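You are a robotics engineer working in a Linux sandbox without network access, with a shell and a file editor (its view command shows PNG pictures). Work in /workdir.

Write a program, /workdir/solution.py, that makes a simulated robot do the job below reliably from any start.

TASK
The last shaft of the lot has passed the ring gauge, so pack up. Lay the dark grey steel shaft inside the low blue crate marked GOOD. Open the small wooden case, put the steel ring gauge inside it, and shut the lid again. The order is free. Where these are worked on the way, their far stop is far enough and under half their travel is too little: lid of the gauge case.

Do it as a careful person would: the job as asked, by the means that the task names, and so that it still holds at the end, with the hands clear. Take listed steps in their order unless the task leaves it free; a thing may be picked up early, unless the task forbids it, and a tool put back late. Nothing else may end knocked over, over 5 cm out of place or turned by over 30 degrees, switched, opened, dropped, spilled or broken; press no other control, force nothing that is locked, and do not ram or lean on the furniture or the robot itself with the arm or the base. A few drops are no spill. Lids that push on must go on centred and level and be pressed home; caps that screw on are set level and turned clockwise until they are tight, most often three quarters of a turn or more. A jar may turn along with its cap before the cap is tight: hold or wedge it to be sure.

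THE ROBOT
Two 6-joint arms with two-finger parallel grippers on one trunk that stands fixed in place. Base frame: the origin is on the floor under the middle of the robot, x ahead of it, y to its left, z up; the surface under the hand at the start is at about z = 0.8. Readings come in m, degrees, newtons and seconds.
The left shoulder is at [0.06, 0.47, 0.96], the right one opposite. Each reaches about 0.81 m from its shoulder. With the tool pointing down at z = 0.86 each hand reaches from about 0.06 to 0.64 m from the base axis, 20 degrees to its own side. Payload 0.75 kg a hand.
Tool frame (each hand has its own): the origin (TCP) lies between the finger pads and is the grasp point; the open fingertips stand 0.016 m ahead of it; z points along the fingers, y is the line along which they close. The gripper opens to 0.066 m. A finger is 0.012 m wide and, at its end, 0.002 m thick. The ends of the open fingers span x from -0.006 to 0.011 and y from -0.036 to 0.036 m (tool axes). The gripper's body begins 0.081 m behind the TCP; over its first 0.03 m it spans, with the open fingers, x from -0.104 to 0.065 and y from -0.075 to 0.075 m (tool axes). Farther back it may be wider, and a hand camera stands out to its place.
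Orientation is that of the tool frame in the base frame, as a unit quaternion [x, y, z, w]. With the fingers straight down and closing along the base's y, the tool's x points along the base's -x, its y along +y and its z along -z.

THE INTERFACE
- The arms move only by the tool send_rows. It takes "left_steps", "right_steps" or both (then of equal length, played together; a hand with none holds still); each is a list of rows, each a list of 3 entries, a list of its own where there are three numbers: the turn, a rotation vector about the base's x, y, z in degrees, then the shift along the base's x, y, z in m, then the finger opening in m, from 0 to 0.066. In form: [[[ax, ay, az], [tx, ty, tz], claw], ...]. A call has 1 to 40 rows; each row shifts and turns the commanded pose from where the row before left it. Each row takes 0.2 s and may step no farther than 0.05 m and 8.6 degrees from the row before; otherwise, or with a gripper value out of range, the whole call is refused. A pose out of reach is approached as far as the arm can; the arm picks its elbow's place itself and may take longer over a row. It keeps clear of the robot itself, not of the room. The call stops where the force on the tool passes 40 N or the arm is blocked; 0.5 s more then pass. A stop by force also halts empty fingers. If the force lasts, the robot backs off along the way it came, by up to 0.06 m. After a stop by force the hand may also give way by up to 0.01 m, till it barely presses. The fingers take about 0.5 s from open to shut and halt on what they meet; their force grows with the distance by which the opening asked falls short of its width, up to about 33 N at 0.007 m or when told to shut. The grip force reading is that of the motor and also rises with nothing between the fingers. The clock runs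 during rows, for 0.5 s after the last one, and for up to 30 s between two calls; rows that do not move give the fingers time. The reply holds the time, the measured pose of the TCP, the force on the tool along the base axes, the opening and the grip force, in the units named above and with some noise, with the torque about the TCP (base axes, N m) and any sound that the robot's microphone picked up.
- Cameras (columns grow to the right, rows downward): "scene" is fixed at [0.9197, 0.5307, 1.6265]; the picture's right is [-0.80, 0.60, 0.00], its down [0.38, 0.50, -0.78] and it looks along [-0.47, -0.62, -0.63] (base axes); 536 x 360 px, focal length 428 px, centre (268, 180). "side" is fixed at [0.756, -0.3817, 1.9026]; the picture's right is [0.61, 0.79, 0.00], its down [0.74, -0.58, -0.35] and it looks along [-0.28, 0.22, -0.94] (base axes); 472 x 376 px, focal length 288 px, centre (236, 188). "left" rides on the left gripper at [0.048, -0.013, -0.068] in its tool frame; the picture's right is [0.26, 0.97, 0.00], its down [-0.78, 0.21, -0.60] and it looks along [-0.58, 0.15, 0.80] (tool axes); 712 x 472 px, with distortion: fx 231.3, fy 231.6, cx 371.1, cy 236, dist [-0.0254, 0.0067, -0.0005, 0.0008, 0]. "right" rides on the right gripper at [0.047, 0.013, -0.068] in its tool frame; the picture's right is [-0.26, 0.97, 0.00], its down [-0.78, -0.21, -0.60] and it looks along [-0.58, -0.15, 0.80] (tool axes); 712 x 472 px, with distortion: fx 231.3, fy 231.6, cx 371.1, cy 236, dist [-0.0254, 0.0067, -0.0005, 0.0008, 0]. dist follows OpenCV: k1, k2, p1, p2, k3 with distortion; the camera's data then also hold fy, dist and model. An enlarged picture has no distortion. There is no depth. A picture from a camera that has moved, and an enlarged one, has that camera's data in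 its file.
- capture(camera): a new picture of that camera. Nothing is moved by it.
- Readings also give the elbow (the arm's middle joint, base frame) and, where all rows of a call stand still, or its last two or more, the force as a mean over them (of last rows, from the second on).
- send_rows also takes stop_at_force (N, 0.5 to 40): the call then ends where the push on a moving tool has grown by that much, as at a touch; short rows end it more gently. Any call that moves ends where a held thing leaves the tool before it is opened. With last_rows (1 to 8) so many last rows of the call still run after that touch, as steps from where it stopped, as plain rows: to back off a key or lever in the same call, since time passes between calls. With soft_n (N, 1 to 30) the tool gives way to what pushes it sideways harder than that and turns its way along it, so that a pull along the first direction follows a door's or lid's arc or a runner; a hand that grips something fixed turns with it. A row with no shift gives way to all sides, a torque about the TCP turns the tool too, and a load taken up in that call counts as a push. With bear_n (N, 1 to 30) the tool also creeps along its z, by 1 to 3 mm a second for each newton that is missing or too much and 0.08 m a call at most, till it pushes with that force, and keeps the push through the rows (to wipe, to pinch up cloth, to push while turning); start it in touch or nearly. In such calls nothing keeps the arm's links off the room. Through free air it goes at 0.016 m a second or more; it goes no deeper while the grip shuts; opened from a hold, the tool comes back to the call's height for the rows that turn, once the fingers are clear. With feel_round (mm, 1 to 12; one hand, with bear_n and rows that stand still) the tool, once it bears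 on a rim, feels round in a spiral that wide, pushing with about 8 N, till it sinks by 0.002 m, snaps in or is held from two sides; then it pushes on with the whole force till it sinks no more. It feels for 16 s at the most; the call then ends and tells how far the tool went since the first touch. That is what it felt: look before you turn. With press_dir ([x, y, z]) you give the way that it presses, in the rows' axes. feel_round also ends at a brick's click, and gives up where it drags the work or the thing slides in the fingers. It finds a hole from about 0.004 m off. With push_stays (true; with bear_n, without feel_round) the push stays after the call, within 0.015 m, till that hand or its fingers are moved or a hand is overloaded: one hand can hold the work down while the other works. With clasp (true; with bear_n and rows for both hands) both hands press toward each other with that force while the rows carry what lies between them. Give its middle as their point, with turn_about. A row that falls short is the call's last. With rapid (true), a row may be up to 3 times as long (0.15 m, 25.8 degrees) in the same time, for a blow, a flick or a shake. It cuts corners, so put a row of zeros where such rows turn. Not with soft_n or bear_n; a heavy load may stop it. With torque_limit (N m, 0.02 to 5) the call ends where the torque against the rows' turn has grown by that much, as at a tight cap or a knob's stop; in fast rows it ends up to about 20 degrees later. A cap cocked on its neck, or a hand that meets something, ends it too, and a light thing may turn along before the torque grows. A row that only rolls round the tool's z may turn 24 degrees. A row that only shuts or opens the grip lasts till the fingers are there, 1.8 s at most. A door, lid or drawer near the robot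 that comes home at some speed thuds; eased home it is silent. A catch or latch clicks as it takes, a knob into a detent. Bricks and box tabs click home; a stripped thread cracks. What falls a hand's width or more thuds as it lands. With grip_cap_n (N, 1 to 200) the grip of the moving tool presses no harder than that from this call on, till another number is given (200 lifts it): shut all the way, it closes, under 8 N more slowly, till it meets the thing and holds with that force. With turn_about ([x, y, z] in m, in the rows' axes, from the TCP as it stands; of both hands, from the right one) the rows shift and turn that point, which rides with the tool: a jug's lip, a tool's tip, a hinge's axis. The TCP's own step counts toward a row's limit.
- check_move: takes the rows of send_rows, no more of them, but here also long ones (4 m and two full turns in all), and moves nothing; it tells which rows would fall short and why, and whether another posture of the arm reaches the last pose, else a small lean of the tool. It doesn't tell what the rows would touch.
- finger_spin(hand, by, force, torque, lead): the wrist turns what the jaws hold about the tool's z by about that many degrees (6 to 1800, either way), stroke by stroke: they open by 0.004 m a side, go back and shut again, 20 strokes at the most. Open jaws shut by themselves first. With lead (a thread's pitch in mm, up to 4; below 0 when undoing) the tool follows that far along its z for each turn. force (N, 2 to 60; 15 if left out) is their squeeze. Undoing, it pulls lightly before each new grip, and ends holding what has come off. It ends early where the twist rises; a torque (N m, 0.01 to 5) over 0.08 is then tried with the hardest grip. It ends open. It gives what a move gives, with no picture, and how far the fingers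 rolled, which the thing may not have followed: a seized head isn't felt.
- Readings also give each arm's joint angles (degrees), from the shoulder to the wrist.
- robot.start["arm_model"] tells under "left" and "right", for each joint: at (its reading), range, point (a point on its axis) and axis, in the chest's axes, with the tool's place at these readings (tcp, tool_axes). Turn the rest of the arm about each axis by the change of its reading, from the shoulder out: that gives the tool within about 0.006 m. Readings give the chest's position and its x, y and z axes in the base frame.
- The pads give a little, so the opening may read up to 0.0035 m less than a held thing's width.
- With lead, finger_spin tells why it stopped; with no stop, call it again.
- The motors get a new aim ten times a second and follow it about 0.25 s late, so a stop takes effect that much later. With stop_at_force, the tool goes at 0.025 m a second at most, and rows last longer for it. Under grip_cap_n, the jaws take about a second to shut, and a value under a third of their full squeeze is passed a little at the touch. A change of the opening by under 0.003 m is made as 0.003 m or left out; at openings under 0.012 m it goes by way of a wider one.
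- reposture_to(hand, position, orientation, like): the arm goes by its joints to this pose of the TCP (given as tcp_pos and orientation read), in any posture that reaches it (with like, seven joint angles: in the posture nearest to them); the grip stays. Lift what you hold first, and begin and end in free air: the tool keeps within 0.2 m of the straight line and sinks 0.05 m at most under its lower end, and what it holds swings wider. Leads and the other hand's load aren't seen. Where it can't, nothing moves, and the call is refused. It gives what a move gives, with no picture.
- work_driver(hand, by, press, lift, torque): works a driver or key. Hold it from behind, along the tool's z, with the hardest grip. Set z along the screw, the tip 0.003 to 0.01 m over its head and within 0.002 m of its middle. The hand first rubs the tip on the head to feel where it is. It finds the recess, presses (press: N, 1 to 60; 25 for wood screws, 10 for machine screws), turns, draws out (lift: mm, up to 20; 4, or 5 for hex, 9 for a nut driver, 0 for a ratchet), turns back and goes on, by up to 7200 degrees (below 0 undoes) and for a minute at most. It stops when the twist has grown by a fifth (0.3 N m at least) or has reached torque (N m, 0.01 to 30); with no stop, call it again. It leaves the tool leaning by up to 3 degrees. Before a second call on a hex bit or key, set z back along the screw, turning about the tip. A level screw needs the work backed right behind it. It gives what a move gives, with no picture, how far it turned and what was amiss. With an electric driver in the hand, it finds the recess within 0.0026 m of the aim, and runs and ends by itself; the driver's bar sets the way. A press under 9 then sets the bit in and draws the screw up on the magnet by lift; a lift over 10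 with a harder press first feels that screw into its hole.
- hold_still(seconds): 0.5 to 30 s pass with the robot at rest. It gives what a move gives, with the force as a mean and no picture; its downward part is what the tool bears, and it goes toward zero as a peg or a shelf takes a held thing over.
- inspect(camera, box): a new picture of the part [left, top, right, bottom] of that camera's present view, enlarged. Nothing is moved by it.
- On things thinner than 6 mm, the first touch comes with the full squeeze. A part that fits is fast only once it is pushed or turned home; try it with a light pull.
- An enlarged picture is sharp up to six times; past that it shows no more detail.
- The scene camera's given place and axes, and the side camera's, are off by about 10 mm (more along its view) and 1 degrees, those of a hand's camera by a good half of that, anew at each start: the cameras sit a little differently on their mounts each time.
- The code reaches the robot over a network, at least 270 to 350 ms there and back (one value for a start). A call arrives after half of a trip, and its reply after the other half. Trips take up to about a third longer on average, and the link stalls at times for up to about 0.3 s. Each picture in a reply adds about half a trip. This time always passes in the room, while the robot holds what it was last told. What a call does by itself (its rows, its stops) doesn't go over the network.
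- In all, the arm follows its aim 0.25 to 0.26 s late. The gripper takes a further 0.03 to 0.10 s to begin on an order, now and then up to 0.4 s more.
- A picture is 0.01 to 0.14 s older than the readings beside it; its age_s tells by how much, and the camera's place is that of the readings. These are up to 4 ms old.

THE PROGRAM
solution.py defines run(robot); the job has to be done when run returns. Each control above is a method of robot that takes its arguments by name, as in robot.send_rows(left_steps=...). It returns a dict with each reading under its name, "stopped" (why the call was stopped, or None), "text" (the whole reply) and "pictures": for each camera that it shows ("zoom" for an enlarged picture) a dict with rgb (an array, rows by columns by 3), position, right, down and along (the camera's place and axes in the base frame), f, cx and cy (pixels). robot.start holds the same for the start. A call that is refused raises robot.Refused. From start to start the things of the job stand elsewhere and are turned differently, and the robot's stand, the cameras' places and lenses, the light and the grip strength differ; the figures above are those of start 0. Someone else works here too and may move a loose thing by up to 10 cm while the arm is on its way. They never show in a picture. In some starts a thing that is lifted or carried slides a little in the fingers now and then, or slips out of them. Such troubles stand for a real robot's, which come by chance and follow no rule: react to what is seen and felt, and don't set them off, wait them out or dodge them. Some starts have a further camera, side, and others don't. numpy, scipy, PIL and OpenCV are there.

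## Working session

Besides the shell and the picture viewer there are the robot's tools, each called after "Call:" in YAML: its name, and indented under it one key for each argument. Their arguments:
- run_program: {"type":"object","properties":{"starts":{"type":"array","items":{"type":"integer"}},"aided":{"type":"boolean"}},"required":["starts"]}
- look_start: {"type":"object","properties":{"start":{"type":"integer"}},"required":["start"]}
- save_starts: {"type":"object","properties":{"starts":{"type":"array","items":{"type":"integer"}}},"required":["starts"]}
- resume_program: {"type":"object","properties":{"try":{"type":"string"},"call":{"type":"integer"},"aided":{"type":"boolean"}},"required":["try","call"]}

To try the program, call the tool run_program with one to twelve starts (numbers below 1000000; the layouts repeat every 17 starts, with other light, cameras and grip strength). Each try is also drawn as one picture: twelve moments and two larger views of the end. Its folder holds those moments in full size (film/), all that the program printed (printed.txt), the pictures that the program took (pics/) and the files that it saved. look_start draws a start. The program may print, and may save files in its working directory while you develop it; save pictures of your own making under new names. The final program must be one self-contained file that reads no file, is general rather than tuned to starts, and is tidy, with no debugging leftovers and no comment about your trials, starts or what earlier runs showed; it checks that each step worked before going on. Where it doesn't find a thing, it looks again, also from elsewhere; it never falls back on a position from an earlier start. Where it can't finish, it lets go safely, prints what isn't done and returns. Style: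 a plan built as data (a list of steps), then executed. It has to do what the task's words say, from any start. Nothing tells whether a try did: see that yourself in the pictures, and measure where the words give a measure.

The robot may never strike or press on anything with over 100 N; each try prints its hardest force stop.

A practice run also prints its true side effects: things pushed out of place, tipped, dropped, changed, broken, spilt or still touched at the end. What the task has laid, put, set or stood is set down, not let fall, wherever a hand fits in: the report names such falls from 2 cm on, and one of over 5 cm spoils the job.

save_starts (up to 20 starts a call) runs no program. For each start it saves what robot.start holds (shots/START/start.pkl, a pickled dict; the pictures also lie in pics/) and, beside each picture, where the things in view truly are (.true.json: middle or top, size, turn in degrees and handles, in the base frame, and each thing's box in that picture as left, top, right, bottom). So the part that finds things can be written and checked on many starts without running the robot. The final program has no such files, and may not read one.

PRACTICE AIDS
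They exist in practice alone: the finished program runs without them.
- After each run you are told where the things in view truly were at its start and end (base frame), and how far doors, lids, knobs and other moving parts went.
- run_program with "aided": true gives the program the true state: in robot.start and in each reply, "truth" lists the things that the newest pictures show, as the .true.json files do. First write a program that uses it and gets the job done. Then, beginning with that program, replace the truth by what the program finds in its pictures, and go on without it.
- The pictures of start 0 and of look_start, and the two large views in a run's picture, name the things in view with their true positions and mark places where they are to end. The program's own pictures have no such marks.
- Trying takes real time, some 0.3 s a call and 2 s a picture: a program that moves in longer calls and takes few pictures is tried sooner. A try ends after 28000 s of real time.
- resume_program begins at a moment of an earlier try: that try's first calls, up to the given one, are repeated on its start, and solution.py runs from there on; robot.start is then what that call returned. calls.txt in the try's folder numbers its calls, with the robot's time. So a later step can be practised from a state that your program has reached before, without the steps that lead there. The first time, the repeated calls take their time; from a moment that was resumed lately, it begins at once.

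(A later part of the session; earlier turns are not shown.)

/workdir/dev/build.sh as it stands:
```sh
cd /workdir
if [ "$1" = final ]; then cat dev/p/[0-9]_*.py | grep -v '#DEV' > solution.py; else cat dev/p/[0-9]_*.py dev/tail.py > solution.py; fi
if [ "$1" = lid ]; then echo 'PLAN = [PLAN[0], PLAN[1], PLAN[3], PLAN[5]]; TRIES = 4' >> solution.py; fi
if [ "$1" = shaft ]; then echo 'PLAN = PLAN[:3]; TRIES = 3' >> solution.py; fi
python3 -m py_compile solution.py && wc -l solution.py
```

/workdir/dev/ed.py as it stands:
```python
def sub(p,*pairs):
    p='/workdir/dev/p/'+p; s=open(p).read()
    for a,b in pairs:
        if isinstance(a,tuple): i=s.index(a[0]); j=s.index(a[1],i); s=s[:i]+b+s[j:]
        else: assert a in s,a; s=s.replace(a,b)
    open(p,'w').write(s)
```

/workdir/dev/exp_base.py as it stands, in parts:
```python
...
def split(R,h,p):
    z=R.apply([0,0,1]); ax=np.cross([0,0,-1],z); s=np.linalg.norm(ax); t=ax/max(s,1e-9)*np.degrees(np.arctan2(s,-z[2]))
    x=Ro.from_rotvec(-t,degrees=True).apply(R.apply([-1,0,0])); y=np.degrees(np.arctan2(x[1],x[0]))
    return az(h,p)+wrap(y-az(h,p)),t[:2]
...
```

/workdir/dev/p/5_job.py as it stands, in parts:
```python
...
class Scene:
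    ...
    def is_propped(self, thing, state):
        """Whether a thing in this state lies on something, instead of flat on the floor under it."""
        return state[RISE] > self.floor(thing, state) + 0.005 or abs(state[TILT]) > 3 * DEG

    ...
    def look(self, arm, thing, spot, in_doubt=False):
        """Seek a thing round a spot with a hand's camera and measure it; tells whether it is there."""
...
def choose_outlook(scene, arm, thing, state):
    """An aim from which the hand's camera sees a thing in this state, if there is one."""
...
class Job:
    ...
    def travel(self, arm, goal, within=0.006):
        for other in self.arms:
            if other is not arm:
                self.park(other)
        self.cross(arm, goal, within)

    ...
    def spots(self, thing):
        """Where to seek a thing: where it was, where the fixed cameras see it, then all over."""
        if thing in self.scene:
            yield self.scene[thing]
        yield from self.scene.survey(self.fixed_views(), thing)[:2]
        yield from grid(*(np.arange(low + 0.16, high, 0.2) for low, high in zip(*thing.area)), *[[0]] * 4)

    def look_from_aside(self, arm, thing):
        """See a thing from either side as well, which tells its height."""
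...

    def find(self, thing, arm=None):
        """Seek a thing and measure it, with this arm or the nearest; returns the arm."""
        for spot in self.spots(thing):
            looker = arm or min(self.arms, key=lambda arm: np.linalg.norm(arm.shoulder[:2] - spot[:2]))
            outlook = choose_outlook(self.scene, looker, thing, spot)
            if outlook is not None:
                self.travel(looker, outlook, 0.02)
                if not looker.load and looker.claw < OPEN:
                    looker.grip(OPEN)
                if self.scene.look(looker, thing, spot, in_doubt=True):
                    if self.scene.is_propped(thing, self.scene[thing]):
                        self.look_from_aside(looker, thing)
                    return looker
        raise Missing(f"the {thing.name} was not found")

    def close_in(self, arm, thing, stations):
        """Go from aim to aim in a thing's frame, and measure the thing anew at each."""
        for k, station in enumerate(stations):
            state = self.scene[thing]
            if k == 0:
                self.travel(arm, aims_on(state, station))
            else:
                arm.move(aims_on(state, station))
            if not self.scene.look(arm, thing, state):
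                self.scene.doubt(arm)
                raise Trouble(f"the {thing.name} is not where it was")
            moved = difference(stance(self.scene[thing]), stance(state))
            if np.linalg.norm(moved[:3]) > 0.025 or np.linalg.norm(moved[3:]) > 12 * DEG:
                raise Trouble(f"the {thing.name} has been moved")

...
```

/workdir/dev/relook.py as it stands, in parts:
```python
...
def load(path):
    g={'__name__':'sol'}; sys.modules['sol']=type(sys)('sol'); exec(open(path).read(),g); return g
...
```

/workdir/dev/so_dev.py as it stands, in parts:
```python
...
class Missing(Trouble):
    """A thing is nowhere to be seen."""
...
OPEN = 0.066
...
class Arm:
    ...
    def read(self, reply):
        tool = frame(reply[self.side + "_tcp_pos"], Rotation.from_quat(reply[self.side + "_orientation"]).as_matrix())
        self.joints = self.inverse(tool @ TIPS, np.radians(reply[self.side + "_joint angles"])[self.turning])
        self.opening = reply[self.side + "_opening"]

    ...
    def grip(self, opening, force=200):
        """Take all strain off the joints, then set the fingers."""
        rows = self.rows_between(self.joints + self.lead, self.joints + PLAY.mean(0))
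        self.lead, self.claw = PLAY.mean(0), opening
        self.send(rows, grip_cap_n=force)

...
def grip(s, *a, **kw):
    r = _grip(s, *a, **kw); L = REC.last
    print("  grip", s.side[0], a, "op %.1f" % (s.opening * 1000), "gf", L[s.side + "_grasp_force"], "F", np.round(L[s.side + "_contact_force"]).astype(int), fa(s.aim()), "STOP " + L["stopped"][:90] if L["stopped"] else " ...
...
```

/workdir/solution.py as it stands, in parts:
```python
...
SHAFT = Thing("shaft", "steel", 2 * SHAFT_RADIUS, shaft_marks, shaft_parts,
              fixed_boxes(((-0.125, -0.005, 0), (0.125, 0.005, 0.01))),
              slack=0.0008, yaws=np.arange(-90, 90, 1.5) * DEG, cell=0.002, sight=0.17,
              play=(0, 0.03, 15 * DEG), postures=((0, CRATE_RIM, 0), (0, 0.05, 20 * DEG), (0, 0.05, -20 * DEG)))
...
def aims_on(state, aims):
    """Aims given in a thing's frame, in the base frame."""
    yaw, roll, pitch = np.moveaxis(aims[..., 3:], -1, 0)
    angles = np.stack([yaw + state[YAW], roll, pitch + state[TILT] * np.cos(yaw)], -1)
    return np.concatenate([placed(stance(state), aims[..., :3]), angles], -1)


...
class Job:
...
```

Call:
run_program:
  starts: [356,40003,601,605]
  aided: true

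```text
start 356: the program ran to its end; ended at 352 s after 144 calls; force stops 0; side effects: none; picture: runs/037_start356/film.png
truly, at the start (base frame, m): dark steel shaft middle [0.288, -0.045, 0.805], turned -129.0 degrees; crate for good shafts top [0.73, -0.32, 0.814], turned -90.0 degrees; lid of the gauge case middle [0.461, 0.22, 0.824], turned to -0.0 degrees (shut 0.0, open 105.0); 10 mm GO ring gauge middle [0.406, -0.041, 0.805], turned 41.0 degrees; gauge case top [0.462, 0.221, 0.806], turned -51.0 degrees; wooden gauge case middle [0.462, 0.221, 0.81], turned -51.0 degrees; dial arm middle [0.588, 0.016, 0.925], turned to -0.0 degrees (shut 0.0, open 100.0); dial plunger middle [0.575, 0.02, 0.874], slid to -0.0 (shut 0.0, open 0.008)
truly, at the end (base frame, m): dark steel shaft middle [0.721, -0.35, 0.819], turned 130.0 degrees; crate for good shafts top [0.73, -0.32, 0.814], turned -90.0 degrees; lid of the gauge case middle [0.462, 0.22, 0.824], turned to -0.0 degrees (shut 0.0, open 105.0); 10 mm GO ring gauge middle [0.461, 0.218, 0.811], turned 131.0 degrees; gauge case top [0.463, 0.221, 0.806], turned -48.0 degrees; wooden gauge case middle [0.463, 0.221, 0.81], turned -48.0 degrees; steel shaft middle [0.651, 0.444, 0.805], turned 180.0 degrees; steel shaft middle [0.647, 0.475, 0.805], turned 180.0 degrees; steel shaft middle [0.648, 0.495, 0.805], turned 180.0 degrees; steel shaft middle [0.647, 0.506, 0.805], turned 180.0 degrees; steel shaft middle [0.659, 0.454, 0.805], turned 180.0 degrees; red-marked steel shaft middle [0.662, 0.465, 0.805], turned 180.0 degrees; steel shaft middle [0.662, 0.485, 0.805], turned 180.0 degrees; yellow-marked steel shaft middle [0.657, 0.515, 0.805], turned 180.0 degrees;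 reject crate middle [0.62, -0.64, 0.837], turned -90.0 degrees
truly, parts that move: lid of the gauge case turns from 0 (shut) to 105 (open) degrees: -0 at the start, -0 to 105 on the way, -0 at the end; dial arm turns from 0 (shut) to 100 (open) degrees: -0 at the start, -0 to -0 on the way, -0 at the end; dial plunger slides from 0 (shut) to 8 (open) mm: -0 at the start, -0 to -0 on the way, -0 at the end; right bench drawer slides from 0 (shut) to 340 (open) mm: 0 at the start, 0 to 0 on the way, 0 at the end; dial needle turns from 0 (shut) to 576 (open) degrees: -0.1 at the start, -0.1 to -0.1 on the way, -0.1 at the end; left bench drawer slides from 0 (shut) to 340 (open) mm: 0 at the start, 0 to 0 on the way, 0 at the end; sliding jaw of the caliper slides from 0 (shut) to 130 (open) mm: 20 at the start, 20 to 20 on the way, 20 at the end

start 40003: the program ran to its end; ended at 342 s after 140 calls; force stops 0; side effects: none; picture: runs/037_start40003/film.png
truly, at the start (base frame, m): dark steel shaft middle [0.39, -0.239, 0.805], turned 15.0 degrees; crate for good shafts top [0.78, -0.32, 0.814], turned -90.0 degrees; lid of the gauge case middle [0.329, 0.037, 0.824], turned to -0.0 degrees (shut 0.0, open 105.0); 10 mm GO ring gauge middle [0.493, -0.163, 0.805], turned -97.0 degrees; gauge case top [0.328, 0.037, 0.806], turned 83.0 degrees; wooden gauge case middle [0.328, 0.037, 0.81], turned 83.0 degrees; dial needle middle [0.614, 0.02, 0.931], turned to -0.1 degrees (shut 0.0, open 576.0); dial arm middle [0.638, 0.016, 0.925], turned to -0.0 degrees (shut 0.0, open 100.0); dial plunger middle [0.625, 0.02, 0.874], slid to -0.0 (shut 0.0, open 0.008)
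truly, at the end (base frame, m): dark steel shaft middle [0.751, -0.33, 0.819], turned -40.0 degrees; crate for good shafts top [0.78, -0.32, 0.814], turned -90.0 degrees; lid of the gauge case middle [0.325, 0.038, 0.824], turned to -0.0 degrees (shut 0.0, open 105.0); 10 mm GO ring gauge middle [0.327, 0.04, 0.811], turned 94.0 degrees; gauge case top [0.324, 0.038, 0.806], turned 82.0 degrees; right bench drawer middle [0.443, -0.48, 0.652], slid to 0.0 (shut 0.0, open 0.34); steel shaft middle [0.697, 0.475, 0.805], turned 180.0 degrees; steel shaft middle [0.701, 0.444, 0.805], turned -180.0 degrees; steel shaft middle [0.698, 0.496, 0.805], turned -180.0 degrees; steel shaft middle [0.697, 0.506, 0.805], turned -180.0 degrees; steel shaft middle [0.709, 0.454, 0.805], turned -180.0 degrees; wooden gauge case middle [0.324, 0.038, 0.81], turned 82.0 degrees; red-marked steel shaft middle [0.712, 0.465, 0.805], turned -180.0 degrees; reject crate middle [0.67, -0.64, 0.837], turned -90.0 degrees
truly, parts that move: lid of the gauge case turns from 0 (shut) to 105 (open) degrees: -0 at the start, -0 to 105 on the way, -0 at the end; dial needle turns from 0 (shut) to 576 (open) degrees: -0.1 at the start, -0.1 to -0.1 on the way, -0.1 at the end; dial arm turns from 0 (shut) to 100 (open) degrees: -0 at the start, -0 to -0 on the way, -0 at the end; dial plunger slides from 0 (shut) to 8 (open) mm: -0 at the start, -0 to -0 on the way, -0 at the end; right bench drawer slides from 0 (shut) to 340 (open) mm: 0 at the start, 0 to 0 on the way, 0 at the end; digital scale tare button slides from 0 (shut) to 2 (open) mm: -0 at the start, -0 to -0 on the way, -0 at the end; sliding jaw of the caliper slides from 0 (shut) to 130 (open) mm: 20 at the start, 20 to 20 on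 the way, 20 at the end

start 601: the program ran to its end; ended at 313 s after 132 calls; force stops 0; side effects: none; picture: runs/037_start601/film.png
truly, at the start (base frame, m): dark steel shaft middle [0.266, -0.088, 0.805], turned 72.0 degrees; crate for good shafts top [0.73, -0.37, 0.814], turned -90.0 degrees; lid of the gauge case middle [0.345, 0.173, 0.824], turned to -0.0 degrees (shut 0.0, open 105.0); 10 mm GO ring gauge middle [0.415, -0.075, 0.805], turned -18.0 degrees; gauge case top [0.344, 0.173, 0.806], turned 55.0 degrees; wooden gauge case middle [0.344, 0.173, 0.81], turned 55.0 degrees; dial arm middle [0.588, -0.034, 0.925], turned to -0.0 degrees (shut 0.0, open 100.0); dial plunger middle [0.575, -0.03, 0.874], slid to -0.0 (shut 0.0, open 0.008)
truly, at the end (base frame, m): dark steel shaft middle [0.696, -0.362, 0.819], turned -50.0 degrees; crate for good shafts top [0.73, -0.37, 0.814], turned -90.0 degrees; lid of the gauge case middle [0.345, 0.174, 0.824], turned to -0.0 degrees (shut 0.0, open 105.0); 10 mm GO ring gauge middle [0.351, 0.172, 0.811], turned -155.0 degrees; gauge case top [0.344, 0.174, 0.806], turned 55.0 degrees; wooden gauge case middle [0.344, 0.174, 0.81], turned 55.0 degrees; steel shaft middle [0.647, 0.425, 0.805], turned 180.0 degrees; steel shaft middle [0.647, 0.456, 0.805], turned -180.0 degrees; steel shaft middle [0.648, 0.446, 0.805], turned -180.0 degrees; steel shaft middle [0.651, 0.394, 0.805], turned -180.0 degrees; yellow-marked steel shaft middle [0.657, 0.465, 0.805], turned 180.0 degrees; steel shaft middle [0.659, 0.404, 0.805], turned -180.0 degrees; red-marked steel shaft middle [0.662, 0.415, 0.805], turned -180.0 degrees; steel shaft middle [0.662, 0.436, 0.805],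 turned -180.0 degrees; reject crate middle [0.62, -0.69, 0.837], turned -90.0 degrees
truly, parts that move: lid of the gauge case turns from 0 (shut) to 105 (open) degrees: -0 at the start, -0 to 105 on the way, -0 at the end; dial arm turns from 0 (shut) to 100 (open) degrees: -0 at the start, -0 to -0 on the way, -0 at the end; dial plunger slides from 0 (shut) to 8 (open) mm: -0 at the start, -0 to -0 on the way, -0 at the end; right bench drawer slides from 0 (shut) to 340 (open) mm: 0 at the start, 0 to 0 on the way, 0 at the end; dial needle turns from 0 (shut) to 576 (open) degrees: -0.1 at the start, -0.1 to -0.1 on the way, -0.1 at the end; left bench drawer slides from 0 (shut) to 340 (open) mm: 0 at the start, 0 to 0 on the way, 0 at the end; sliding jaw of the caliper slides from 0 (shut) to 130 (open) mm: 20 at the start, 20 to 20 on the way, 20 at the end

start 605: the program ran to its end; ended at 408 s after 163 calls; force stops 0; side effects: none; picture: runs/037_start605/film.png
truly, at the start (base frame, m): dark steel shaft middle [0.365, -0.213, 0.805], turned 122.0 degrees; crate for good shafts top [0.73, -0.32, 0.814], turned -90.0 degrees; lid of the gauge case middle [0.39, 0.254, 0.824], turned to -0.0 degrees (shut 0.0, open 105.0); 10 mm GO ring gauge middle [0.486, -0.091, 0.805], turned -89.0 degrees; gauge case top [0.391, 0.254, 0.806], turned -87.0 degrees; dial needle middle [0.564, 0.02, 0.931], turned to -0.1 degrees (shut 0.0, open 576.0); dial arm middle [0.588, 0.016, 0.925], turned to -0.0 degrees (shut 0.0, open 100.0); dial plunger middle [0.575, 0.02, 0.874], slid to -0.0 (shut 0.0, open 0.008); wooden gauge case middle [0.391, 0.254, 0.81], turned -87.0 degrees
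truly, at the end (base frame, m): dark steel shaft middle [0.694, -0.32, 0.819], turned -50.0 degrees; crate for good shafts top [0.73, -0.32, 0.814], turned -90.0 degrees; lid of the gauge case middle [0.392, 0.249, 0.824], turned to -0.0 degrees (shut 0.0, open 105.0); 10 mm GO ring gauge middle [0.388, 0.248, 0.811], turned 140.0 degrees; gauge case top [0.392, 0.249, 0.806], turned -86.0 degrees; wooden gauge case middle [0.392, 0.249, 0.81], turned -86.0 degrees; steel shaft middle [0.647, 0.475, 0.805], turned 180.0 degrees; steel shaft middle [0.651, 0.444, 0.805], turned 180.0 degrees; steel shaft middle [0.648, 0.495, 0.805], turned 180.0 degrees; steel shaft middle [0.647, 0.506, 0.805], turned 180.0 degrees; steel shaft middle [0.659, 0.454, 0.805], turned 180.0 degrees; red-marked steel shaft middle [0.662, 0.465, 0.805], turned 180.0 degrees; steel shaft middle [0.662, 0.485, 0.805], turned 180.0 degrees; yellow-marked steel shaft middle [0.657, 0.515, 0.805], turned 180.0 degrees; reject crate middle [0.62, -0.64, 0.837], turned -90.0 degrees
truly, parts that move: lid of the gauge case turns from 0 (shut) to 105 (open) degrees: -0 at the start, -0 to 105 on the way, -0 at the end; dial needle turns from 0 (shut) to 576 (open) degrees: -0.1 at the start, -0.1 to -0.1 on the way, -0.1 at the end; dial arm turns from 0 (shut) to 100 (open) degrees: -0 at the start, -0 to -0 on the way, -0 at the end; dial plunger slides from 0 (shut) to 8 (open) mm: -0 at the start, -0 to -0 on the way, -0 at the end; right bench drawer slides from 0 (shut) to 340 (open) mm: 0 at the start, 0 to 0 on the way, 0 at the end; sliding jaw of the caliper slides from 0 (shut) to 130 (open) mm: 20 at the start, 20 to 20 on the way, 20 at the end
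lay the shaft in the crate: the shaft is not where it was
```

```bash
cd /workdir && for s in 356 40003 601 605; do echo == $s; grep "M#\|STEP\|not where" runs/037_start$s/out.txt | awk '$5>0.3 || !/^M#/' | cut -c1-135 | awk '/STEP shut/{exit} {print}' | awk '$5<0.85 || !/^M#/' | grep -v "case free\|STEP set\|STEP look" | head -24; done
```

```text
== 356
STEP lay the shaft in the crate
M#9_1 r shaft free 0.72 at [257.6 -80.2] yaw 49.8 off [-30.4 -35.2] -1.2 dz -0.2 so 0.73
STEP open the case
STEP put the ring gauge in the case
M#38_1 l case stay 0.80 at [457.5 222.9] yaw 219.1 lid 107.3 off [-4.5  3.9] 0.1 truelid 105.0 dz 1.2 so -0.31
== 40003
STEP lay the shaft in the crate
STEP open the case
STEP put the ring gauge in the case
== 601
STEP lay the shaft in the crate
STEP open the case
STEP put the ring gauge in the case
== 605
STEP lay the shaft in the crate
M#9_1 r shaft stay 0.67 at [ 405.  -291.3] yaw -61.0 off [ 40.  -78.3] -3.0 dz 2.0 so 0.46
M#9_2 r shaft free 0.44 at [ 406.1 -287.6] yaw -61.3 off [ 41.1 -74.6] -3.3 dz 1.4 so 0.46
M#10_1 r shaft stay 0.63 at [ 404.9 -291.3] yaw -60.9 off [ 39.9 -78.3] -2.9 dz 0.9 so 0.50
M#10_2 r shaft free 0.49 at [ 405.  -291.7] yaw -60.8 off [ 40.  -78.7] -2.8 dz 1.4 so 0.50
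lay the shaft in the crate: the shaft is not where it was
M#11_1 r shaft free 0.62 at [ 399.8 -283. ] yaw -61.6 off [ 34.8 -70. ] -3.6 dz 0.4 so 0.65
STEP open the case
STEP put the ring gauge in the case
M#36_1 r dial  free 0.67 at [606.4  23.6] yaw -0.7 dz -0.0 so 0.85
M#36_2 r dial  free 0.39 at [695.5  33.6] yaw 17.5 dz -0.1 so 0.22
```

```bash
cd /workdir && grep -n "" runs/037_start605/out.txt | sed -n '/STEP lay/,/STEP open/p' | cut -c1-150 | head -70; ls runs/037_start605/ov | head -20
```

```text
19:STEP lay the shaft in the crate
20:  t23 c9 r -> [330 -423 1000 | 0 0 0] e [ 1.2 -0.3  1.2] F [14  3  3] op 66.0   
21:  t26 c12 r -> [243 -425 970 | -22 0 0] e [0.1 0.6 0.9] F [ 1 -1  8] op 66.0   
22:  search shaft 0.46 [ 412. -292.] -63 0
23:M#8_1 r shaft free 0.93 at [ 412.8 -283.5] yaw -62.3 off [ 47.8 -70.5] -4.3 dz 0.4 so 1.00
24:route 3.3 right 25 crate
25:grasp 1.2 [ 0.  0. 25.]
26:  grip r (0.044,) op 44.0 gf 0.0 F [ 3  1 -6] [243 -425 969 | -22 -0 -1] 
27:  t54 c15 r -> [404 -267 846 | -62 0 25] e [1.1 0.6 0.3] F [3 2 6] op 44.0   
28:M#9_1 r shaft stay 0.67 at [ 405.  -291.3] yaw -61.0 off [ 40.  -78.3] -3.0 dz 2.0 so 0.46
29:M#9_2 r shaft free 0.44 at [ 406.1 -287.6] yaw -61.3 off [ 41.1 -74.6] -3.3 dz 1.4 so 0.46
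30:  search shaft 0.41 [ 439. -335.] -58 0
31:M#9_3 r shaft free 0.28 at [ 432.2 -334.7] yaw -61.0 off [  67.2 -121.7] -3.0 dz -4.4 so 0.38
32:  t57 c17 r -> [402 -286 819 | -61 0 25] e [-0.8 -1.1  0.6] F [2 3 6] op 44.0   
33:M#10_1 r shaft stay 0.63 at [ 404.9 -291.3] yaw -60.9 off [ 39.9 -78.3] -2.9 dz 0.9 so 0.50
34:M#10_2 r shaft free 0.49 at [ 405.  -291.7] yaw -60.8 off [ 40.  -78.7] -2.8 dz 1.4 so 0.50
35:  search shaft 0.46 [ 447. -351.] -55 0
36:M#10_3 r shaft free 0.11 at [ 441.2 -354.6] yaw -60.0 off [  76.2 -141.6] -2.0 dz -1.7 so 0.28
37:lay the shaft in the crate: the shaft is not where it was
38:  grip r (0.064,) op 64.0 gf 0.0 F [-6 -6 -3] [401 -289 819 | -61 0 25] 
39:  t61 c20 r -> [401 -289 869 | -61 0 25] e [-0.2  0.4  1.1] F [  0  -1 -10] op 64.0   
40:  t68 c21 r -> [423 -282 970 | 27 0 0] e [ 1.9  1.  -1.1] F [-16  -7  -6] op 64.0   
41:  grip r (0.066,) op 64.0 gf 0.0 F [12  5  4] [425 -281 969 | 27 1 -1] 
42:M#11_1 r shaft free 0.62 at [ 399.8 -283. ] yaw -61.6 off [ 34.8 -70. ] -3.6 dz 0.4 so 0.65
43:  search shaft 0.93 [ 359. -207.] -63 0
44:M#11_2 r shaft free 0.99 at [ 357.6 -204.9] yaw -61.5 off [-7.4  8.1] -3.5 dz 1.4 so 0.97
45:route 3.1 right 10 crate
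46:  t87 c24 r -> [554 -362 998 | 12 0 8] e [-2.6 -0.2 -1.5] F [-21  -4  -7] op 64.0   
47:M#12_1 r crate free 1.00 at [ 721.3 -324.4] yaw -4.3 off [-8.7 -4.4] -4.3 dz -0.8 so 0.87
48:  search crate 0.74 [ 735. -326.] -4 0
49:M#12_2 r crate free 1.00 at [ 722. -325.] yaw -4.3 off [-8. -5.] -4.3 dz -0.8 so 0.87
50:grasp 0.3 [180.   0.  10.]
51:  grip r (0.044,) op 44.0 gf 0.2 F [15  3  6] [554 -363 995 | 12 -0 8] 
52:  t97 c27 r -> [361 -211 849 | 118 0 10] e [-2.4  1.2  1.9] F [2 1 7] op 44.0   
53:M#13_1 r shaft stay 1.00 at [ 354.6 -210.3] yaw -59.4 off [-10.4   2.7] -1.4 dz -0.0 so 0.51
54:  t100 c29 r -> [356 -213 820 | 121 0 10] e [0.2 0.7 1.2] F [3 1 7] op 44.0   
55:M#14_1 r shaft stay 1.00 at [ 354.2 -210.3] yaw -59.3 off [-10.8   2.7] -1.3 dz -0.3 so 0.38
56:  t102 c31 r -> [354 -210 815 | 121 0 10] e [-0.4  0.5 -0.3] F [1 0 5] op 44.0   
57:  t104 c32 r -> [354 -210 797 | 121 0 10] e [1.5 0.9 4.4] F [ 0  1 15] op 44.7 G  
58:   INHAND teel shaft [ 7.9  1.5 12. ] at [ 366. -212.  805.] [0.8, 0.81] t 105.0
59:  grip r (0,) op 9.2 gf 23.1 F [1 0 6] [355 -209 802 | 120 -0 10] 
60:  t106 c34 r -> [355 -209 832 | 120 -0 10] e [-2.1 -2.5 -6.8] F [  0  -1 -11] op 9.2   
61:berth 2.9 [-37.8   0.7  14.5] [-50.  25.  10.]
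62:   INHAND teel shaft [-0.3 -4.5 16.1] at [ 528. -314.  933.] [0.926, 0.939] t 116.2
63:  t118 c36 r -> [523 -315 930 | -52 25 10] e [2.7 2.1 0.4] F [-11  -5   0] op 9.2   
64:M#15_1 r crate stay 1.00 at [ 719.8 -321.7] yaw -1.4 off [-10.2  -1.7] -1.4 dz -0.3 so 0.75
65:  t123 c38 r -> [682 -320 845 | -51 25 10] e [-3.4 -0.  -5. ] F [5 1 4] op 9.2   
66:  t124 c39 r -> [682 -320 832 | -51 25 10] e [-2.4 -0.2 -3.1] F [-12  -2   4] op 9.2   
67:  t126 c40 r -> [682 -320 814 | -51 25 10] e [1.7 0.1 5.1] F [4 2 6] op 9.2 G  
68:  grip r (0.024,) op 23.8 gf 0.1 F [5 2 1] [685 -319 822 | -51 26 10] 
69:  t129 c42 r -> [685 -319 872 | -51 26 10] e [ -0.7  -1.2 -11.8] F [-1  0 -9] op 24.2   
70:  t133 c43 r -> [576 -286 944 | -16 0 16] e [1.2 1.5 6.4] F [26 11  3] op 24.2   
71:  grip r (0.066,) op 65.8 gf 0.0 F [-1 -1 -4] [577 -285 950 | -16 0 16] 
72:M#16_1 r shaft stay 1.00 at [ 685.  -320.4] yaw -51.6 off [-9.  -0.4] -1.6 dz 1.5 so 0.91
73:  t139 c46 r -> [554 -359 998 | 13 0 8] e [0.3 0.4 1.9] F [25  6  5] op 65.8   
74:M#17_1 r crate stay 0.99 at [ 719.4 -321.6] yaw -1.4 off [-10.6  -1.6] -1.4 dz -0.6 so 0.81
75:STEP open the case
05_1_crat.jpg
05_2_crat.jpg
08_1_shaf.jpg
09_1_shaf.jpg
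09_2_shaf.jpg
09_3_shaf.jpg
10_1_shaf.jpg
10_2_shaf.jpg
10_3_shaf.jpg
11_1_shaf.jpg
11_2_shaf.jpg
12_1_crat.jpg
12_2_crat.jpg
13_1_shaf.jpg
14_1_shaf.jpg
15_1_crat.jpg
16_1_shaf.jpg
17_1_crat.jpg
23_1_case.jpg
23_2_case.jpg
```

```bash
cd /workdir && python3 - <<'E'
exec(open('/workdir/dev/ed.py').read())
sub('5_job.py',(('''    def find(self, thing, arm=None):''','''    def close_in('''),'''    def look_at(self, arm, thing, spot):
        """Take a hand to where its camera overlooks a spot; tells whether the thing is seen round there."""
        outlook = choose_outlook(self.scene, arm, thing, spot)
        if outlook is None:
            return False
        self.travel(arm, outlook, 0.02)
        if not arm.load and arm.claw < OPEN:
            arm.grip(OPEN)
        return self.scene.look(arm, thing, spot, in_doubt=True)

    def find(self, thing, arm=None):
        """Seek a thing and measure it, with this arm or the nearest; returns the arm."""
        for spot in self.spots(thing):
            looker = arm or min(self.arms, key=lambda arm: np.linalg.norm(arm.shoulder[:2] - spot[:2]))
            if self.look_at(looker, thing, spot):
                if np.linalg.norm(self.scene[thing][:2] - spot[:2]) > 0.06:     # only a part may have been in view
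                    self.look_at(looker, thing, self.scene[thing])
                if self.scene.is_propped(thing, self.scene[thing]):
                    self.look_from_aside(looker, thing)
                return looker
        raise Missing(f"the {thing.name} was not found")

'''))
E
bash dev/build.sh; for d in runs/03[0125-7]_* runs/019_*; do [ -f $d/out.txt ] && grep -H "MOVED" $d/out.txt | python3 -c "
import sys,re,numpy as np
for l in sys.stdin:
    a,b=[np.array(x.split(),float) for x in re.findall(r'\[([^\]]*)\]',l)]
    if np.linalg.norm(a-b)>12: print(l.strip()[5:150])
"; done; sed -n 20,60p dev/inject.py
```

```text
1508 solution.py
030_start344/out.txt:   MOVED gauge case [319. 117. 810.] -> [316. 104. 811.] yaw -31.0 -30.0 t 241.2
030_start348/out.txt:   MOVED gauge case [365. 134. 811.] -> [360. 123. 810.] yaw -18.0 -18.0 t 245.3
031_start350/out.txt:   MOVED gauge case [391. 254. 810.] -> [379. 251. 810.] yaw -87.0 -86.0 t 279.7
031_start355/out.txt:   MOVED ring gauge [455. 187. 811.] -> [444. 192. 811.] yaw 34.0 33.0 t 266.9
036_start356/out.txt:   MOVED ring gauge [462. 212. 811.] -> [452. 203. 812.] yaw 139.0 139.0 t 700.6
036_start356/out.txt:   MOVED gauge case [464. 214. 812.] -> [454. 207. 811.] yaw -52.0 -52.0 t 700.6
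036_start360/out.txt:   MOVED ring gauge [353. 187. 813.] -> [337. 180. 811.] yaw 2.0 2.0 t 246.7
036_start360/out.txt:   MOVED gauge case [356. 190. 810.] -> [341. 184. 810.] yaw -72.0 -72.0 t 246.7
036_start999331/out.txt:   MOVED ring gauge [351. 186. 812.] -> [339. 181. 811.] yaw 9.0 10.0 t 264.2
019_start109/out.txt:   MOVED ring gauge [418. -23. 839.] -> [425. -35. 805.] yaw -70.0 154.0 t 159.3
019_start113/out.txt:   MOVED ring gauge [475. 141. 811.] -> [463. 148. 811.] yaw -106.0 -104.0 t 257.5
019_start113/out.txt:   MOVED gauge case [459. 125. 810.] -> [447. 131. 810.] yaw 67.0 69.0 t 257.5
019_start117/out.txt:   MOVED ring gauge [450. 189. 815.] -> [439. 196. 811.] yaw 36.0 35.0 t 214.1
019_start117/out.txt:   MOVED gauge case [454. 188. 814.] -> [442. 195. 810.] yaw -124.0 -124.0 t 214.1
            todo.discard(key); a = rng.uniform(0, 6.3); d = rng.uniform(0.03, 0.1); b = s.scene.belief
            ch = np.array([d * np.cos(a), d * np.sin(a), 0 if thing is RING else rng.uniform(-.4, .4) * (0.3 if thing is CRATE else 1), 0, 0, 0])
            b.mean[b.slots[thing]] += ch; print("INJECT", key, ch * 1000)
        return _close(s, arm, thing, stations)
    class Wrap:
        start, Refused = robot.start, robot.Refused
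        def capture(s, **kw): return robot.capture(**kw)
        def send_rows(s, **kw):
            key = next(k for k in kw if k.endswith("_steps")); rows = kw[key]
            if state["budget"] is not None and rows[0][2] == 0:
                if state["budget"] < len(rows):
                    z = [[0, 0, 0], [0, 0, 0]]; op = REC.last[key[:-5] + "opening"] + 0.006
                    rep = dict(robot.send_rows(**{key: rows[:state["budget"]] + [z + [0], z + [op], z + [op], z + [op], z + [0], z + [0], z + [0]]}))
                    state["budget"] = None; rep["stopped"] = "the held thing left the tool"; print("INJECT dropped at", rep[key[:-5] + "tcp_pos"]); return rep
                state["budget"] -= len(rows)
            return robot.send_rows(**kw)
    Job.put, Job.close_in = put, close_in
    _run2(Wrap())
```

```bash
cd /workdir && cat > dev/inject2.py <<'E'

import zlib
_close = Job.close_in; _todo = [1]
def close_in(s, arm, thing, stations):
    if thing is SHAFT and _todo:
        _todo.pop(); b = s.scene.belief; yaw = aims_on(b[thing], stations[0])[3]
        key = int(round(s.robot.start["pictures"]["scene"]["position"][0] * 1e4))
        d = SLIDES[next(k for k, v in enumerate(KEYS) if v == key)]
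        b.mean[b.slots[thing]] += [d * np.cos(yaw), d * np.sin(yaw), 0, 0, 0, 0]; print("INJECT slide", d)
    return _close(s, arm, thing, stations)
Job.close_in = close_in
E
cat > dev/b2.sh <<'E'
cd /workdir; bash dev/build.sh shaft; cat dev/inject2.py >> solution.py
python3 - <<'F' >> solution.py
import pickle
print("KEYS =",[int(round(pickle.load(open(f'shots/{s}/start.pkl','rb'))["pictures"]["scene"]["position"][0]*1e4)) for s in range(600,606)])
print("SLIDES = [0.035, -0.035, 0.055, -0.055, 0.08, -0.08]")
F
tail -2 solution.py
E
bash dev/b2.sh
```

```text
1509 solution.py
KEYS = [10217, 10500, 11349, 8029, 10331, 9065]
SLIDES = [0.035, -0.035, 0.055, -0.055, 0.08, -0.08]
```

Call:
run_program:
  starts: [600,601,602,603,604,605]
  aided: true

```text
start 600: the program ran to its end; ended at 95 s after 32 calls; force stops 0; side effects: none; picture: runs/038_start600/film.png
truly, at the start (base frame, m): dark steel shaft middle [0.329, -0.269, 0.805], turned 32.0 degrees; crate for good shafts top [0.73, -0.32, 0.814], turned -90.0 degrees; lid of the gauge case middle [0.434, 0.074, 0.824], turned to -0.0 degrees (shut 0.0, open 105.0); 10 mm GO ring gauge middle [0.353, -0.147, 0.805], turned -68.0 degrees; gauge case top [0.435, 0.073, 0.806], turned -136.0 degrees; wooden gauge case middle [0.435, 0.073, 0.81], turned -136.0 degrees; dial needle middle [0.564, 0.02, 0.931], turned to -0.1 degrees (shut 0.0, open 576.0); dial arm middle [0.588, 0.016, 0.925], turned to -0.0 degrees (shut 0.0, open 100.0); dial plunger middle [0.575, 0.02, 0.874], slid to -0.0 (shut 0.0, open 0.008)
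truly, at the end (base frame, m): dark steel shaft middle [0.668, -0.286, 0.819], turned -51.0 degrees; crate for good shafts top [0.73, -0.32, 0.814], turned -90.0 degrees; lid of the gauge case middle [0.434, 0.074, 0.824], turned to -0.0 degrees (shut 0.0, open 105.0); 10 mm GO ring gauge middle [0.353, -0.147, 0.805], turned -68.0 degrees; gauge case top [0.435, 0.073, 0.806], turned -136.0 degrees; crate for good shafts middle [0.73, -0.32, 0.837], turned -90.0 degrees; reject crate middle [0.62, -0.64, 0.837], turned -90.0 degrees; steel shaft middle [0.885, -0.32, 0.819], turned -90.0 degrees; steel shaft middle [0.647, 0.475, 0.805], turned 180.0 degrees; steel shaft middle [0.651, 0.444, 0.805], turned -180.0 degrees; steel shaft middle [0.895, -0.32, 0.819], turned -90.0 degrees; steel shaft middle [0.648, 0.496, 0.805], turned -180.0 degrees; steel shaft middle [0.647, 0.506, 0.805], turned -180.0 degrees; dial arm middle [0.588, 0.016, 0.925], turned to -0.0 degrees (shut 0.0, open 100.0); steel shaft middle [0.659, 0.454, 0.805], turned -180.0 degrees; red-marked steel shaft middle [0.662, 0.465, 0.805], turned -180.0 degrees
truly, parts that move: lid of the gauge case turns from 0 (shut) to 105 (open) degrees: -0 at the start, -0 to -0 on the way, -0 at the end; dial needle turns from 0 (shut) to 576 (open) degrees: -0.1 at the start, -0.1 to -0.1 on the way, -0.1 at the end; dial arm turns from 0 (shut) to 100 (open) degrees: -0 at the start, -0 to -0 on the way, -0 at the end; dial plunger slides from 0 (shut) to 8 (open) mm: -0 at the start, -0 to -0 on the way, -0 at the end

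start 601: the program ran to its end; ended at 108 s after 32 calls; force stops 0; side effects: none; picture: runs/038_start601/film.png
truly, at the start (base frame, m): dark steel shaft middle [0.266, -0.088, 0.805], turned 72.0 degrees; crate for good shafts top [0.73, -0.37, 0.814], turned -90.0 degrees; lid of the gauge case middle [0.345, 0.173, 0.824], turned to -0.0 degrees (shut 0.0, open 105.0); 10 mm GO ring gauge middle [0.415, -0.075, 0.805], turned -18.0 degrees; gauge case top [0.344, 0.173, 0.806], turned 55.0 degrees; wooden gauge case middle [0.344, 0.173, 0.81], turned 55.0 degrees; dial arm middle [0.588, -0.034, 0.925], turned to -0.0 degrees (shut 0.0, open 100.0); dial plunger middle [0.575, -0.03, 0.874], slid to -0.0 (shut 0.0, open 0.008)
truly, at the end (base frame, m): dark steel shaft middle [0.719, -0.394, 0.819], turned -51.0 degrees; crate for good shafts top [0.73, -0.37, 0.814], turned -90.0 degrees; lid of the gauge case middle [0.345, 0.173, 0.824], turned to -0.0 degrees (shut 0.0, open 105.0); 10 mm GO ring gauge middle [0.415, -0.075, 0.805], turned -18.0 degrees; gauge case top [0.344, 0.173, 0.806], turned 55.0 degrees; crate for good shafts middle [0.73, -0.37, 0.837], turned -90.0 degrees; wooden gauge case middle [0.344, 0.173, 0.81], turned 55.0 degrees; reject crate middle [0.62, -0.69, 0.837], turned -90.0 degrees; steel shaft middle [0.647, 0.425, 0.805], turned 180.0 degrees; steel shaft middle [0.647, 0.456, 0.805], turned -180.0 degrees; steel shaft middle [0.648, 0.446, 0.805], turned -180.0 degrees; steel shaft middle [0.651, 0.394, 0.805], turned -180.0 degrees; dial arm middle [0.588, -0.034, 0.925], turned to -0.0 degrees (shut 0.0, open 100.0); yellow-marked steel shaft middle [0.657, 0.465, 0.805], turned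 180.0 degrees; steel shaft middle [0.659, 0.404, 0.805], turned -180.0 degrees; red-marked steel shaft middle [0.662, 0.415, 0.805], turned -180.0 degrees
truly, parts that move: lid of the gauge case turns from 0 (shut) to 105 (open) degrees: -0 at the start, -0 to -0 on the way, -0 at the end; dial arm turns from 0 (shut) to 100 (open) degrees: -0 at the start, -0 to -0 on the way, -0 at the end; dial plunger slides from 0 (shut) to 8 (open) mm: -0 at the start, -0 to -0 on the way, -0 at the end; right bench drawer slides from 0 (shut) to 340 (open) mm: 0 at the start, 0 to 0 on the way, 0 at the end; dial needle turns from 0 (shut) to 576 (open) degrees: -0.1 at the start, -0.1 to -0.1 on the way, -0.1 at the end

start 602: the program ran to its end; ended at 143 s after 41 calls; force stops 0; side effects: none; picture: runs/038_start602/film.png
truly, at the start (base frame, m): dark steel shaft middle [0.371, -0.177, 0.805], turned 11.0 degrees; crate for good shafts top [0.73, -0.32, 0.814], turned -90.0 degrees; lid of the gauge case middle [0.284, 0.086, 0.824], turned to -0.0 degrees (shut 0.0, open 105.0); 10 mm GO ring gauge middle [0.416, -0.022, 0.805], turned -73.0 degrees; gauge case top [0.284, 0.087, 0.806], turned -16.0 degrees; wooden gauge case middle [0.284, 0.087, 0.81], turned -16.0 degrees; dial arm middle [0.588, 0.016, 0.925], turned to -0.0 degrees (shut 0.0, open 100.0); dial plunger middle [0.575, 0.02, 0.874], slid to -0.0 (shut 0.0, open 0.008)
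truly, at the end (base frame, m): dark steel shaft middle [0.691, -0.316, 0.819], turned -50.0 degrees; crate for good shafts top [0.73, -0.32, 0.814], turned -90.0 degrees; lid of the gauge case middle [0.284, 0.086, 0.824], turned to -0.0 degrees (shut 0.0, open 105.0); 10 mm GO ring gauge middle [0.416, -0.022, 0.805], turned -73.0 degrees; gauge case top [0.284, 0.087, 0.806], turned -16.0 degrees; crate for good shafts middle [0.73, -0.32, 0.837], turned -90.0 degrees; reject crate middle [0.62, -0.64, 0.837], turned -90.0 degrees; steel shaft middle [0.647, 0.475, 0.805], turned 180.0 degrees; steel shaft middle [0.651, 0.444, 0.805], turned -180.0 degrees; steel shaft middle [0.648, 0.496, 0.805], turned -180.0 degrees; steel shaft middle [0.647, 0.506, 0.805], turned -180.0 degrees; steel shaft middle [0.659, 0.454, 0.805], turned -180.0 degrees; red-marked steel shaft middle [0.662, 0.465, 0.805], turned -180.0 degrees; steel shaft middle [0.662, 0.486, 0.805], turned -180.0 degrees; wooden gauge case middle [0.284, 0.087, 0.81], turned -16.0 degrees; yellow-marked steel shaft middle [0.657, 0.515, 0.805], turned 180.0 degrees
truly, parts that move: lid of the gauge case turns from 0 (shut) to 105 (open) degrees: -0 at the start, -0 to -0 on the way, -0 at the end; dial arm turns from 0 (shut) to 100 (open) degrees: -0 at the start, -0 to -0 on the way, -0 at the end; dial plunger slides from 0 (shut) to 8 (open) mm: -0 at the start, -0 to -0 on the way, -0 at the end; dial needle turns from 0 (shut) to 576 (open) degrees: -0.1 at the start, -0.1 to -0.1 on the way, -0.1 at the end; digital scale tare button slides from 0 (shut) to 2 (open) mm: -0 at the start, -0 to -0 on the way, -0 at the end
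lay the shaft in the crate: the shaft has been moved

start 603: the program ran to its end; ended at 163 s after 56 calls; force stops 0; side effects: none; picture: runs/038_start603/film.png
truly, at the start (base frame, m): dark steel shaft middle [0.285, -0.216, 0.805], turned 77.0 degrees; crate for good shafts top [0.73, -0.37, 0.814], turned -90.0 degrees; lid of the gauge case middle [0.361, 0.132, 0.824], turned to -0.0 degrees (shut 0.0, open 105.0); 10 mm GO ring gauge middle [0.407, -0.09, 0.805], turned -106.0 degrees; gauge case top [0.361, 0.133, 0.806], turned -16.0 degrees; wooden gauge case middle [0.361, 0.133, 0.81], turned -16.0 degrees; dial needle middle [0.564, -0.03, 0.931], turned to -0.1 degrees (shut 0.0, open 576.0); dial arm middle [0.588, -0.034, 0.925], turned to -0.0 degrees (shut 0.0, open 100.0); dial plunger middle [0.575, -0.03, 0.874], slid to -0.0 (shut 0.0, open 0.008); crate for good shafts middle [0.73, -0.37, 0.837], turned -90.0 degrees
truly, at the end (base frame, m): dark steel shaft middle [0.432, -0.23, 0.805], turned 61.0 degrees; crate for good shafts top [0.73, -0.37, 0.814], turned -90.0 degrees; lid of the gauge case middle [0.361, 0.132, 0.824], turned to -0.0 degrees (shut 0.0, open 105.0); 10 mm GO ring gauge middle [0.407, -0.09, 0.805], turned -106.0 degrees; gauge case top [0.361, 0.133, 0.806], turned -16.0 degrees; dial plunger middle [0.575, -0.03, 0.874], slid to -0.0 (shut 0.0, open 0.008); dial needle middle [0.564, -0.03, 0.931], turned to -0.1 degrees (shut 0.0, open 576.0); dial arm middle [0.588, -0.034, 0.925], turned to -0.0 degrees (shut 0.0, open 100.0); right bench drawer middle [0.392, -0.53, 0.652], slid to 0.0 (shut 0.0, open 0.34); crate for good shafts middle [0.73, -0.37, 0.837], turned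 -90.0 degrees; wooden gauge case middle [0.361, 0.133, 0.81], turned -16.0 degrees; steel shaft middle [0.647, 0.425, 0.805], turned 180.0 degrees; steel shaft middle [0.647, 0.456, 0.805], turned 180.0 degrees; steel shaft middle [0.648, 0.445, 0.805], turned 180.0 degrees; steel shaft middle [0.651, 0.394, 0.805], turned 180.0 degrees; yellow-marked steel shaft middle [0.657, 0.465, 0.805], turned 180.0 degrees
truly, parts that move: lid of the gauge case turns from 0 (shut) to 105 (open) degrees: -0 at the start, -0 to -0 on the way, -0 at the end; dial needle turns from 0 (shut) to 576 (open) degrees: -0.1 at the start, -0.1 to -0.1 on the way, -0.1 at the end; dial arm turns from 0 (shut) to 100 (open) degrees: -0 at the start, -0 to -0 on the way, -0 at the end; dial plunger slides from 0 (shut) to 8 (open) mm: -0 at the start, -0 to -0 on the way, -0 at the end; right bench drawer slides from 0 (shut) to 340 (open) mm: 0 at the start, 0 to 0 on the way, 0 at the end; left bench drawer slides from 0 (shut) to 340 (open) mm: 0 at the start, 0 to 0 on the way, 0 at the end
lay the shaft in the crate: the right hand did not get down
lay the shaft in the crate: the right hand did not get down
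lay the shaft in the crate: the right hand did not get down
Not done: lay the shaft in the crate

start 604: the program ran to its end; ended at 98 s after 33 calls; force stops 0; side effects: none; picture: runs/038_start604/film.png
truly, at the start (base frame, m): dark steel shaft middle [0.337, -0.188, 0.805], turned -99.0 degrees; crate for good shafts top [0.73, -0.32, 0.814], turned -90.0 degrees; lid of the gauge case middle [0.373, 0.078, 0.824], turned to -0.0 degrees (shut 0.0, open 105.0); 10 mm GO ring gauge middle [0.412, -0.08, 0.805], turned 108.0 degrees; gauge case top [0.373, 0.077, 0.806], turned 146.0 degrees; wooden gauge case middle [0.373, 0.077, 0.81], turned 146.0 degrees; dial arm middle [0.588, 0.016, 0.925], turned to -0.0 degrees (shut 0.0, open 100.0); dial plunger middle [0.575, 0.02, 0.874], slid to -0.0 (shut 0.0, open 0.008)
truly, at the end (base frame, m): dark steel shaft middle [0.637, -0.377, 0.85], turned -135.0 degrees; crate for good shafts top [0.73, -0.32, 0.814], turned -90.0 degrees; lid of the gauge case middle [0.373, 0.078, 0.824], turned to -0.0 degrees (shut 0.0, open 105.0); 10 mm GO ring gauge middle [0.412, -0.08, 0.805], turned 108.0 degrees; gauge case top [0.373, 0.077, 0.806], turned 146.0 degrees; crate for good shafts middle [0.73, -0.32, 0.837], turned -90.0 degrees; reject crate middle [0.62, -0.64, 0.837], turned -90.0 degrees; dial arm middle [0.588, 0.016, 0.925], turned to -0.0 degrees (shut 0.0, open 100.0); steel shaft middle [0.647, 0.475, 0.805], turned 180.0 degrees; steel shaft middle [0.651, 0.444, 0.805], turned -180.0 degrees; steel shaft middle [0.885, -0.32, 0.819], turned -90.0 degrees; steel shaft middle [0.648, 0.496, 0.805], turned -180.0 degrees; steel shaft middle [0.647, 0.506, 0.805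], turned -180.0 degrees; steel shaft middle [0.659, 0.454, 0.805], turned -180.0 degrees; red-marked steel shaft middle [0.662, 0.465, 0.805], turned -180.0 degrees; steel shaft middle [0.895, -0.32, 0.819], turned -90.0 degrees
truly, parts that move: lid of the gauge case turns from 0 (shut) to 105 (open) degrees: -0 at the start, -0 to -0 on the way, -0 at the end; dial arm turns from 0 (shut) to 100 (open) degrees: -0 at the start, -0 to -0 on the way, -0 at the end; dial plunger slides from 0 (shut) to 8 (open) mm: -0 at the start, -0 to -0 on the way, -0 at the end; dial needle turns from 0 (shut) to 576 (open) degrees: -0.1 at the start, -0.1 to -0.1 on the way, -0.1 at the end; digital scale tare button slides from 0 (shut) to 2 (open) mm: -0 at the start, -0 to -0 on the way, -0 at the end

start 605: the program ran to its end; ended at 144 s after 45 calls; force stops 0; side effects: none; picture: runs/038_start605/film.png
truly, at the start (base frame, m): dark steel shaft middle [0.365, -0.213, 0.805], turned 122.0 degrees; crate for good shafts top [0.73, -0.32, 0.814], turned -90.0 degrees; lid of the gauge case middle [0.39, 0.254, 0.824], turned to -0.0 degrees (shut 0.0, open 105.0); 10 mm GO ring gauge middle [0.486, -0.091, 0.805], turned -89.0 degrees; gauge case top [0.391, 0.254, 0.806], turned -87.0 degrees; dial needle middle [0.564, 0.02, 0.931], turned to -0.1 degrees (shut 0.0, open 576.0); dial arm middle [0.588, 0.016, 0.925], turned to -0.0 degrees (shut 0.0, open 100.0); dial plunger middle [0.575, 0.02, 0.874], slid to -0.0 (shut 0.0, open 0.008); wooden gauge case middle [0.391, 0.254, 0.81], turned -87.0 degrees
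truly, at the end (base frame, m): dark steel shaft middle [0.693, -0.326, 0.819], turned 49.0 degrees; crate for good shafts top [0.73, -0.32, 0.814], turned -90.0 degrees; lid of the gauge case middle [0.39, 0.254, 0.824], turned to -0.0 degrees (shut 0.0, open 105.0); 10 mm GO ring gauge middle [0.486, -0.091, 0.805], turned -89.0 degrees; gauge case top [0.391, 0.254, 0.806], turned -87.0 degrees; crate for good shafts middle [0.73, -0.32, 0.837], turned -90.0 degrees; wooden gauge case middle [0.391, 0.254, 0.81], turned -87.0 degrees; reject crate middle [0.62, -0.64, 0.837], turned -90.0 degrees; steel shaft middle [0.885, -0.32, 0.819], turned -90.0 degrees; steel shaft middle [0.647, 0.475, 0.805], turned 180.0 degrees; steel shaft middle [0.651, 0.444, 0.805], turned 180.0 degrees; steel shaft middle [0.895, -0.32, 0.819], turned -90.0 degrees; steel shaft middle [0.648, 0.495, 0.805], turned 180.0 degrees; dial arm middle [0.588, 0.016, 0.925], turned to -0.0 degrees (shut 0.0, open 100.0); steel shaft middle [0.647, 0.506, 0.805], turned 180.0 degrees; steel shaft middle [0.659, 0.454, 0.805], turned 180.0 degrees
truly, parts that move: lid of the gauge case turns from 0 (shut) to 105 (open) degrees: -0 at the start, -0 to -0 on the way, -0 at the end; dial needle turns from 0 (shut) to 576 (open) degrees: -0.1 at the start, -0.1 to -0.1 on the way, -0.1 at the end; dial arm turns from 0 (shut) to 100 (open) degrees: -0 at the start, -0 to -0 on the way, -0 at the end; dial plunger slides from 0 (shut) to 8 (open) mm: -0 at the start, -0 to -0 on the way, -0 at the end; digital scale tare button slides from 0 (shut) to 2 (open) mm: -0 at the start, -0 to -0 on the way, -0 at the end
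lay the shaft in the crate: the shaft is not where it was
```

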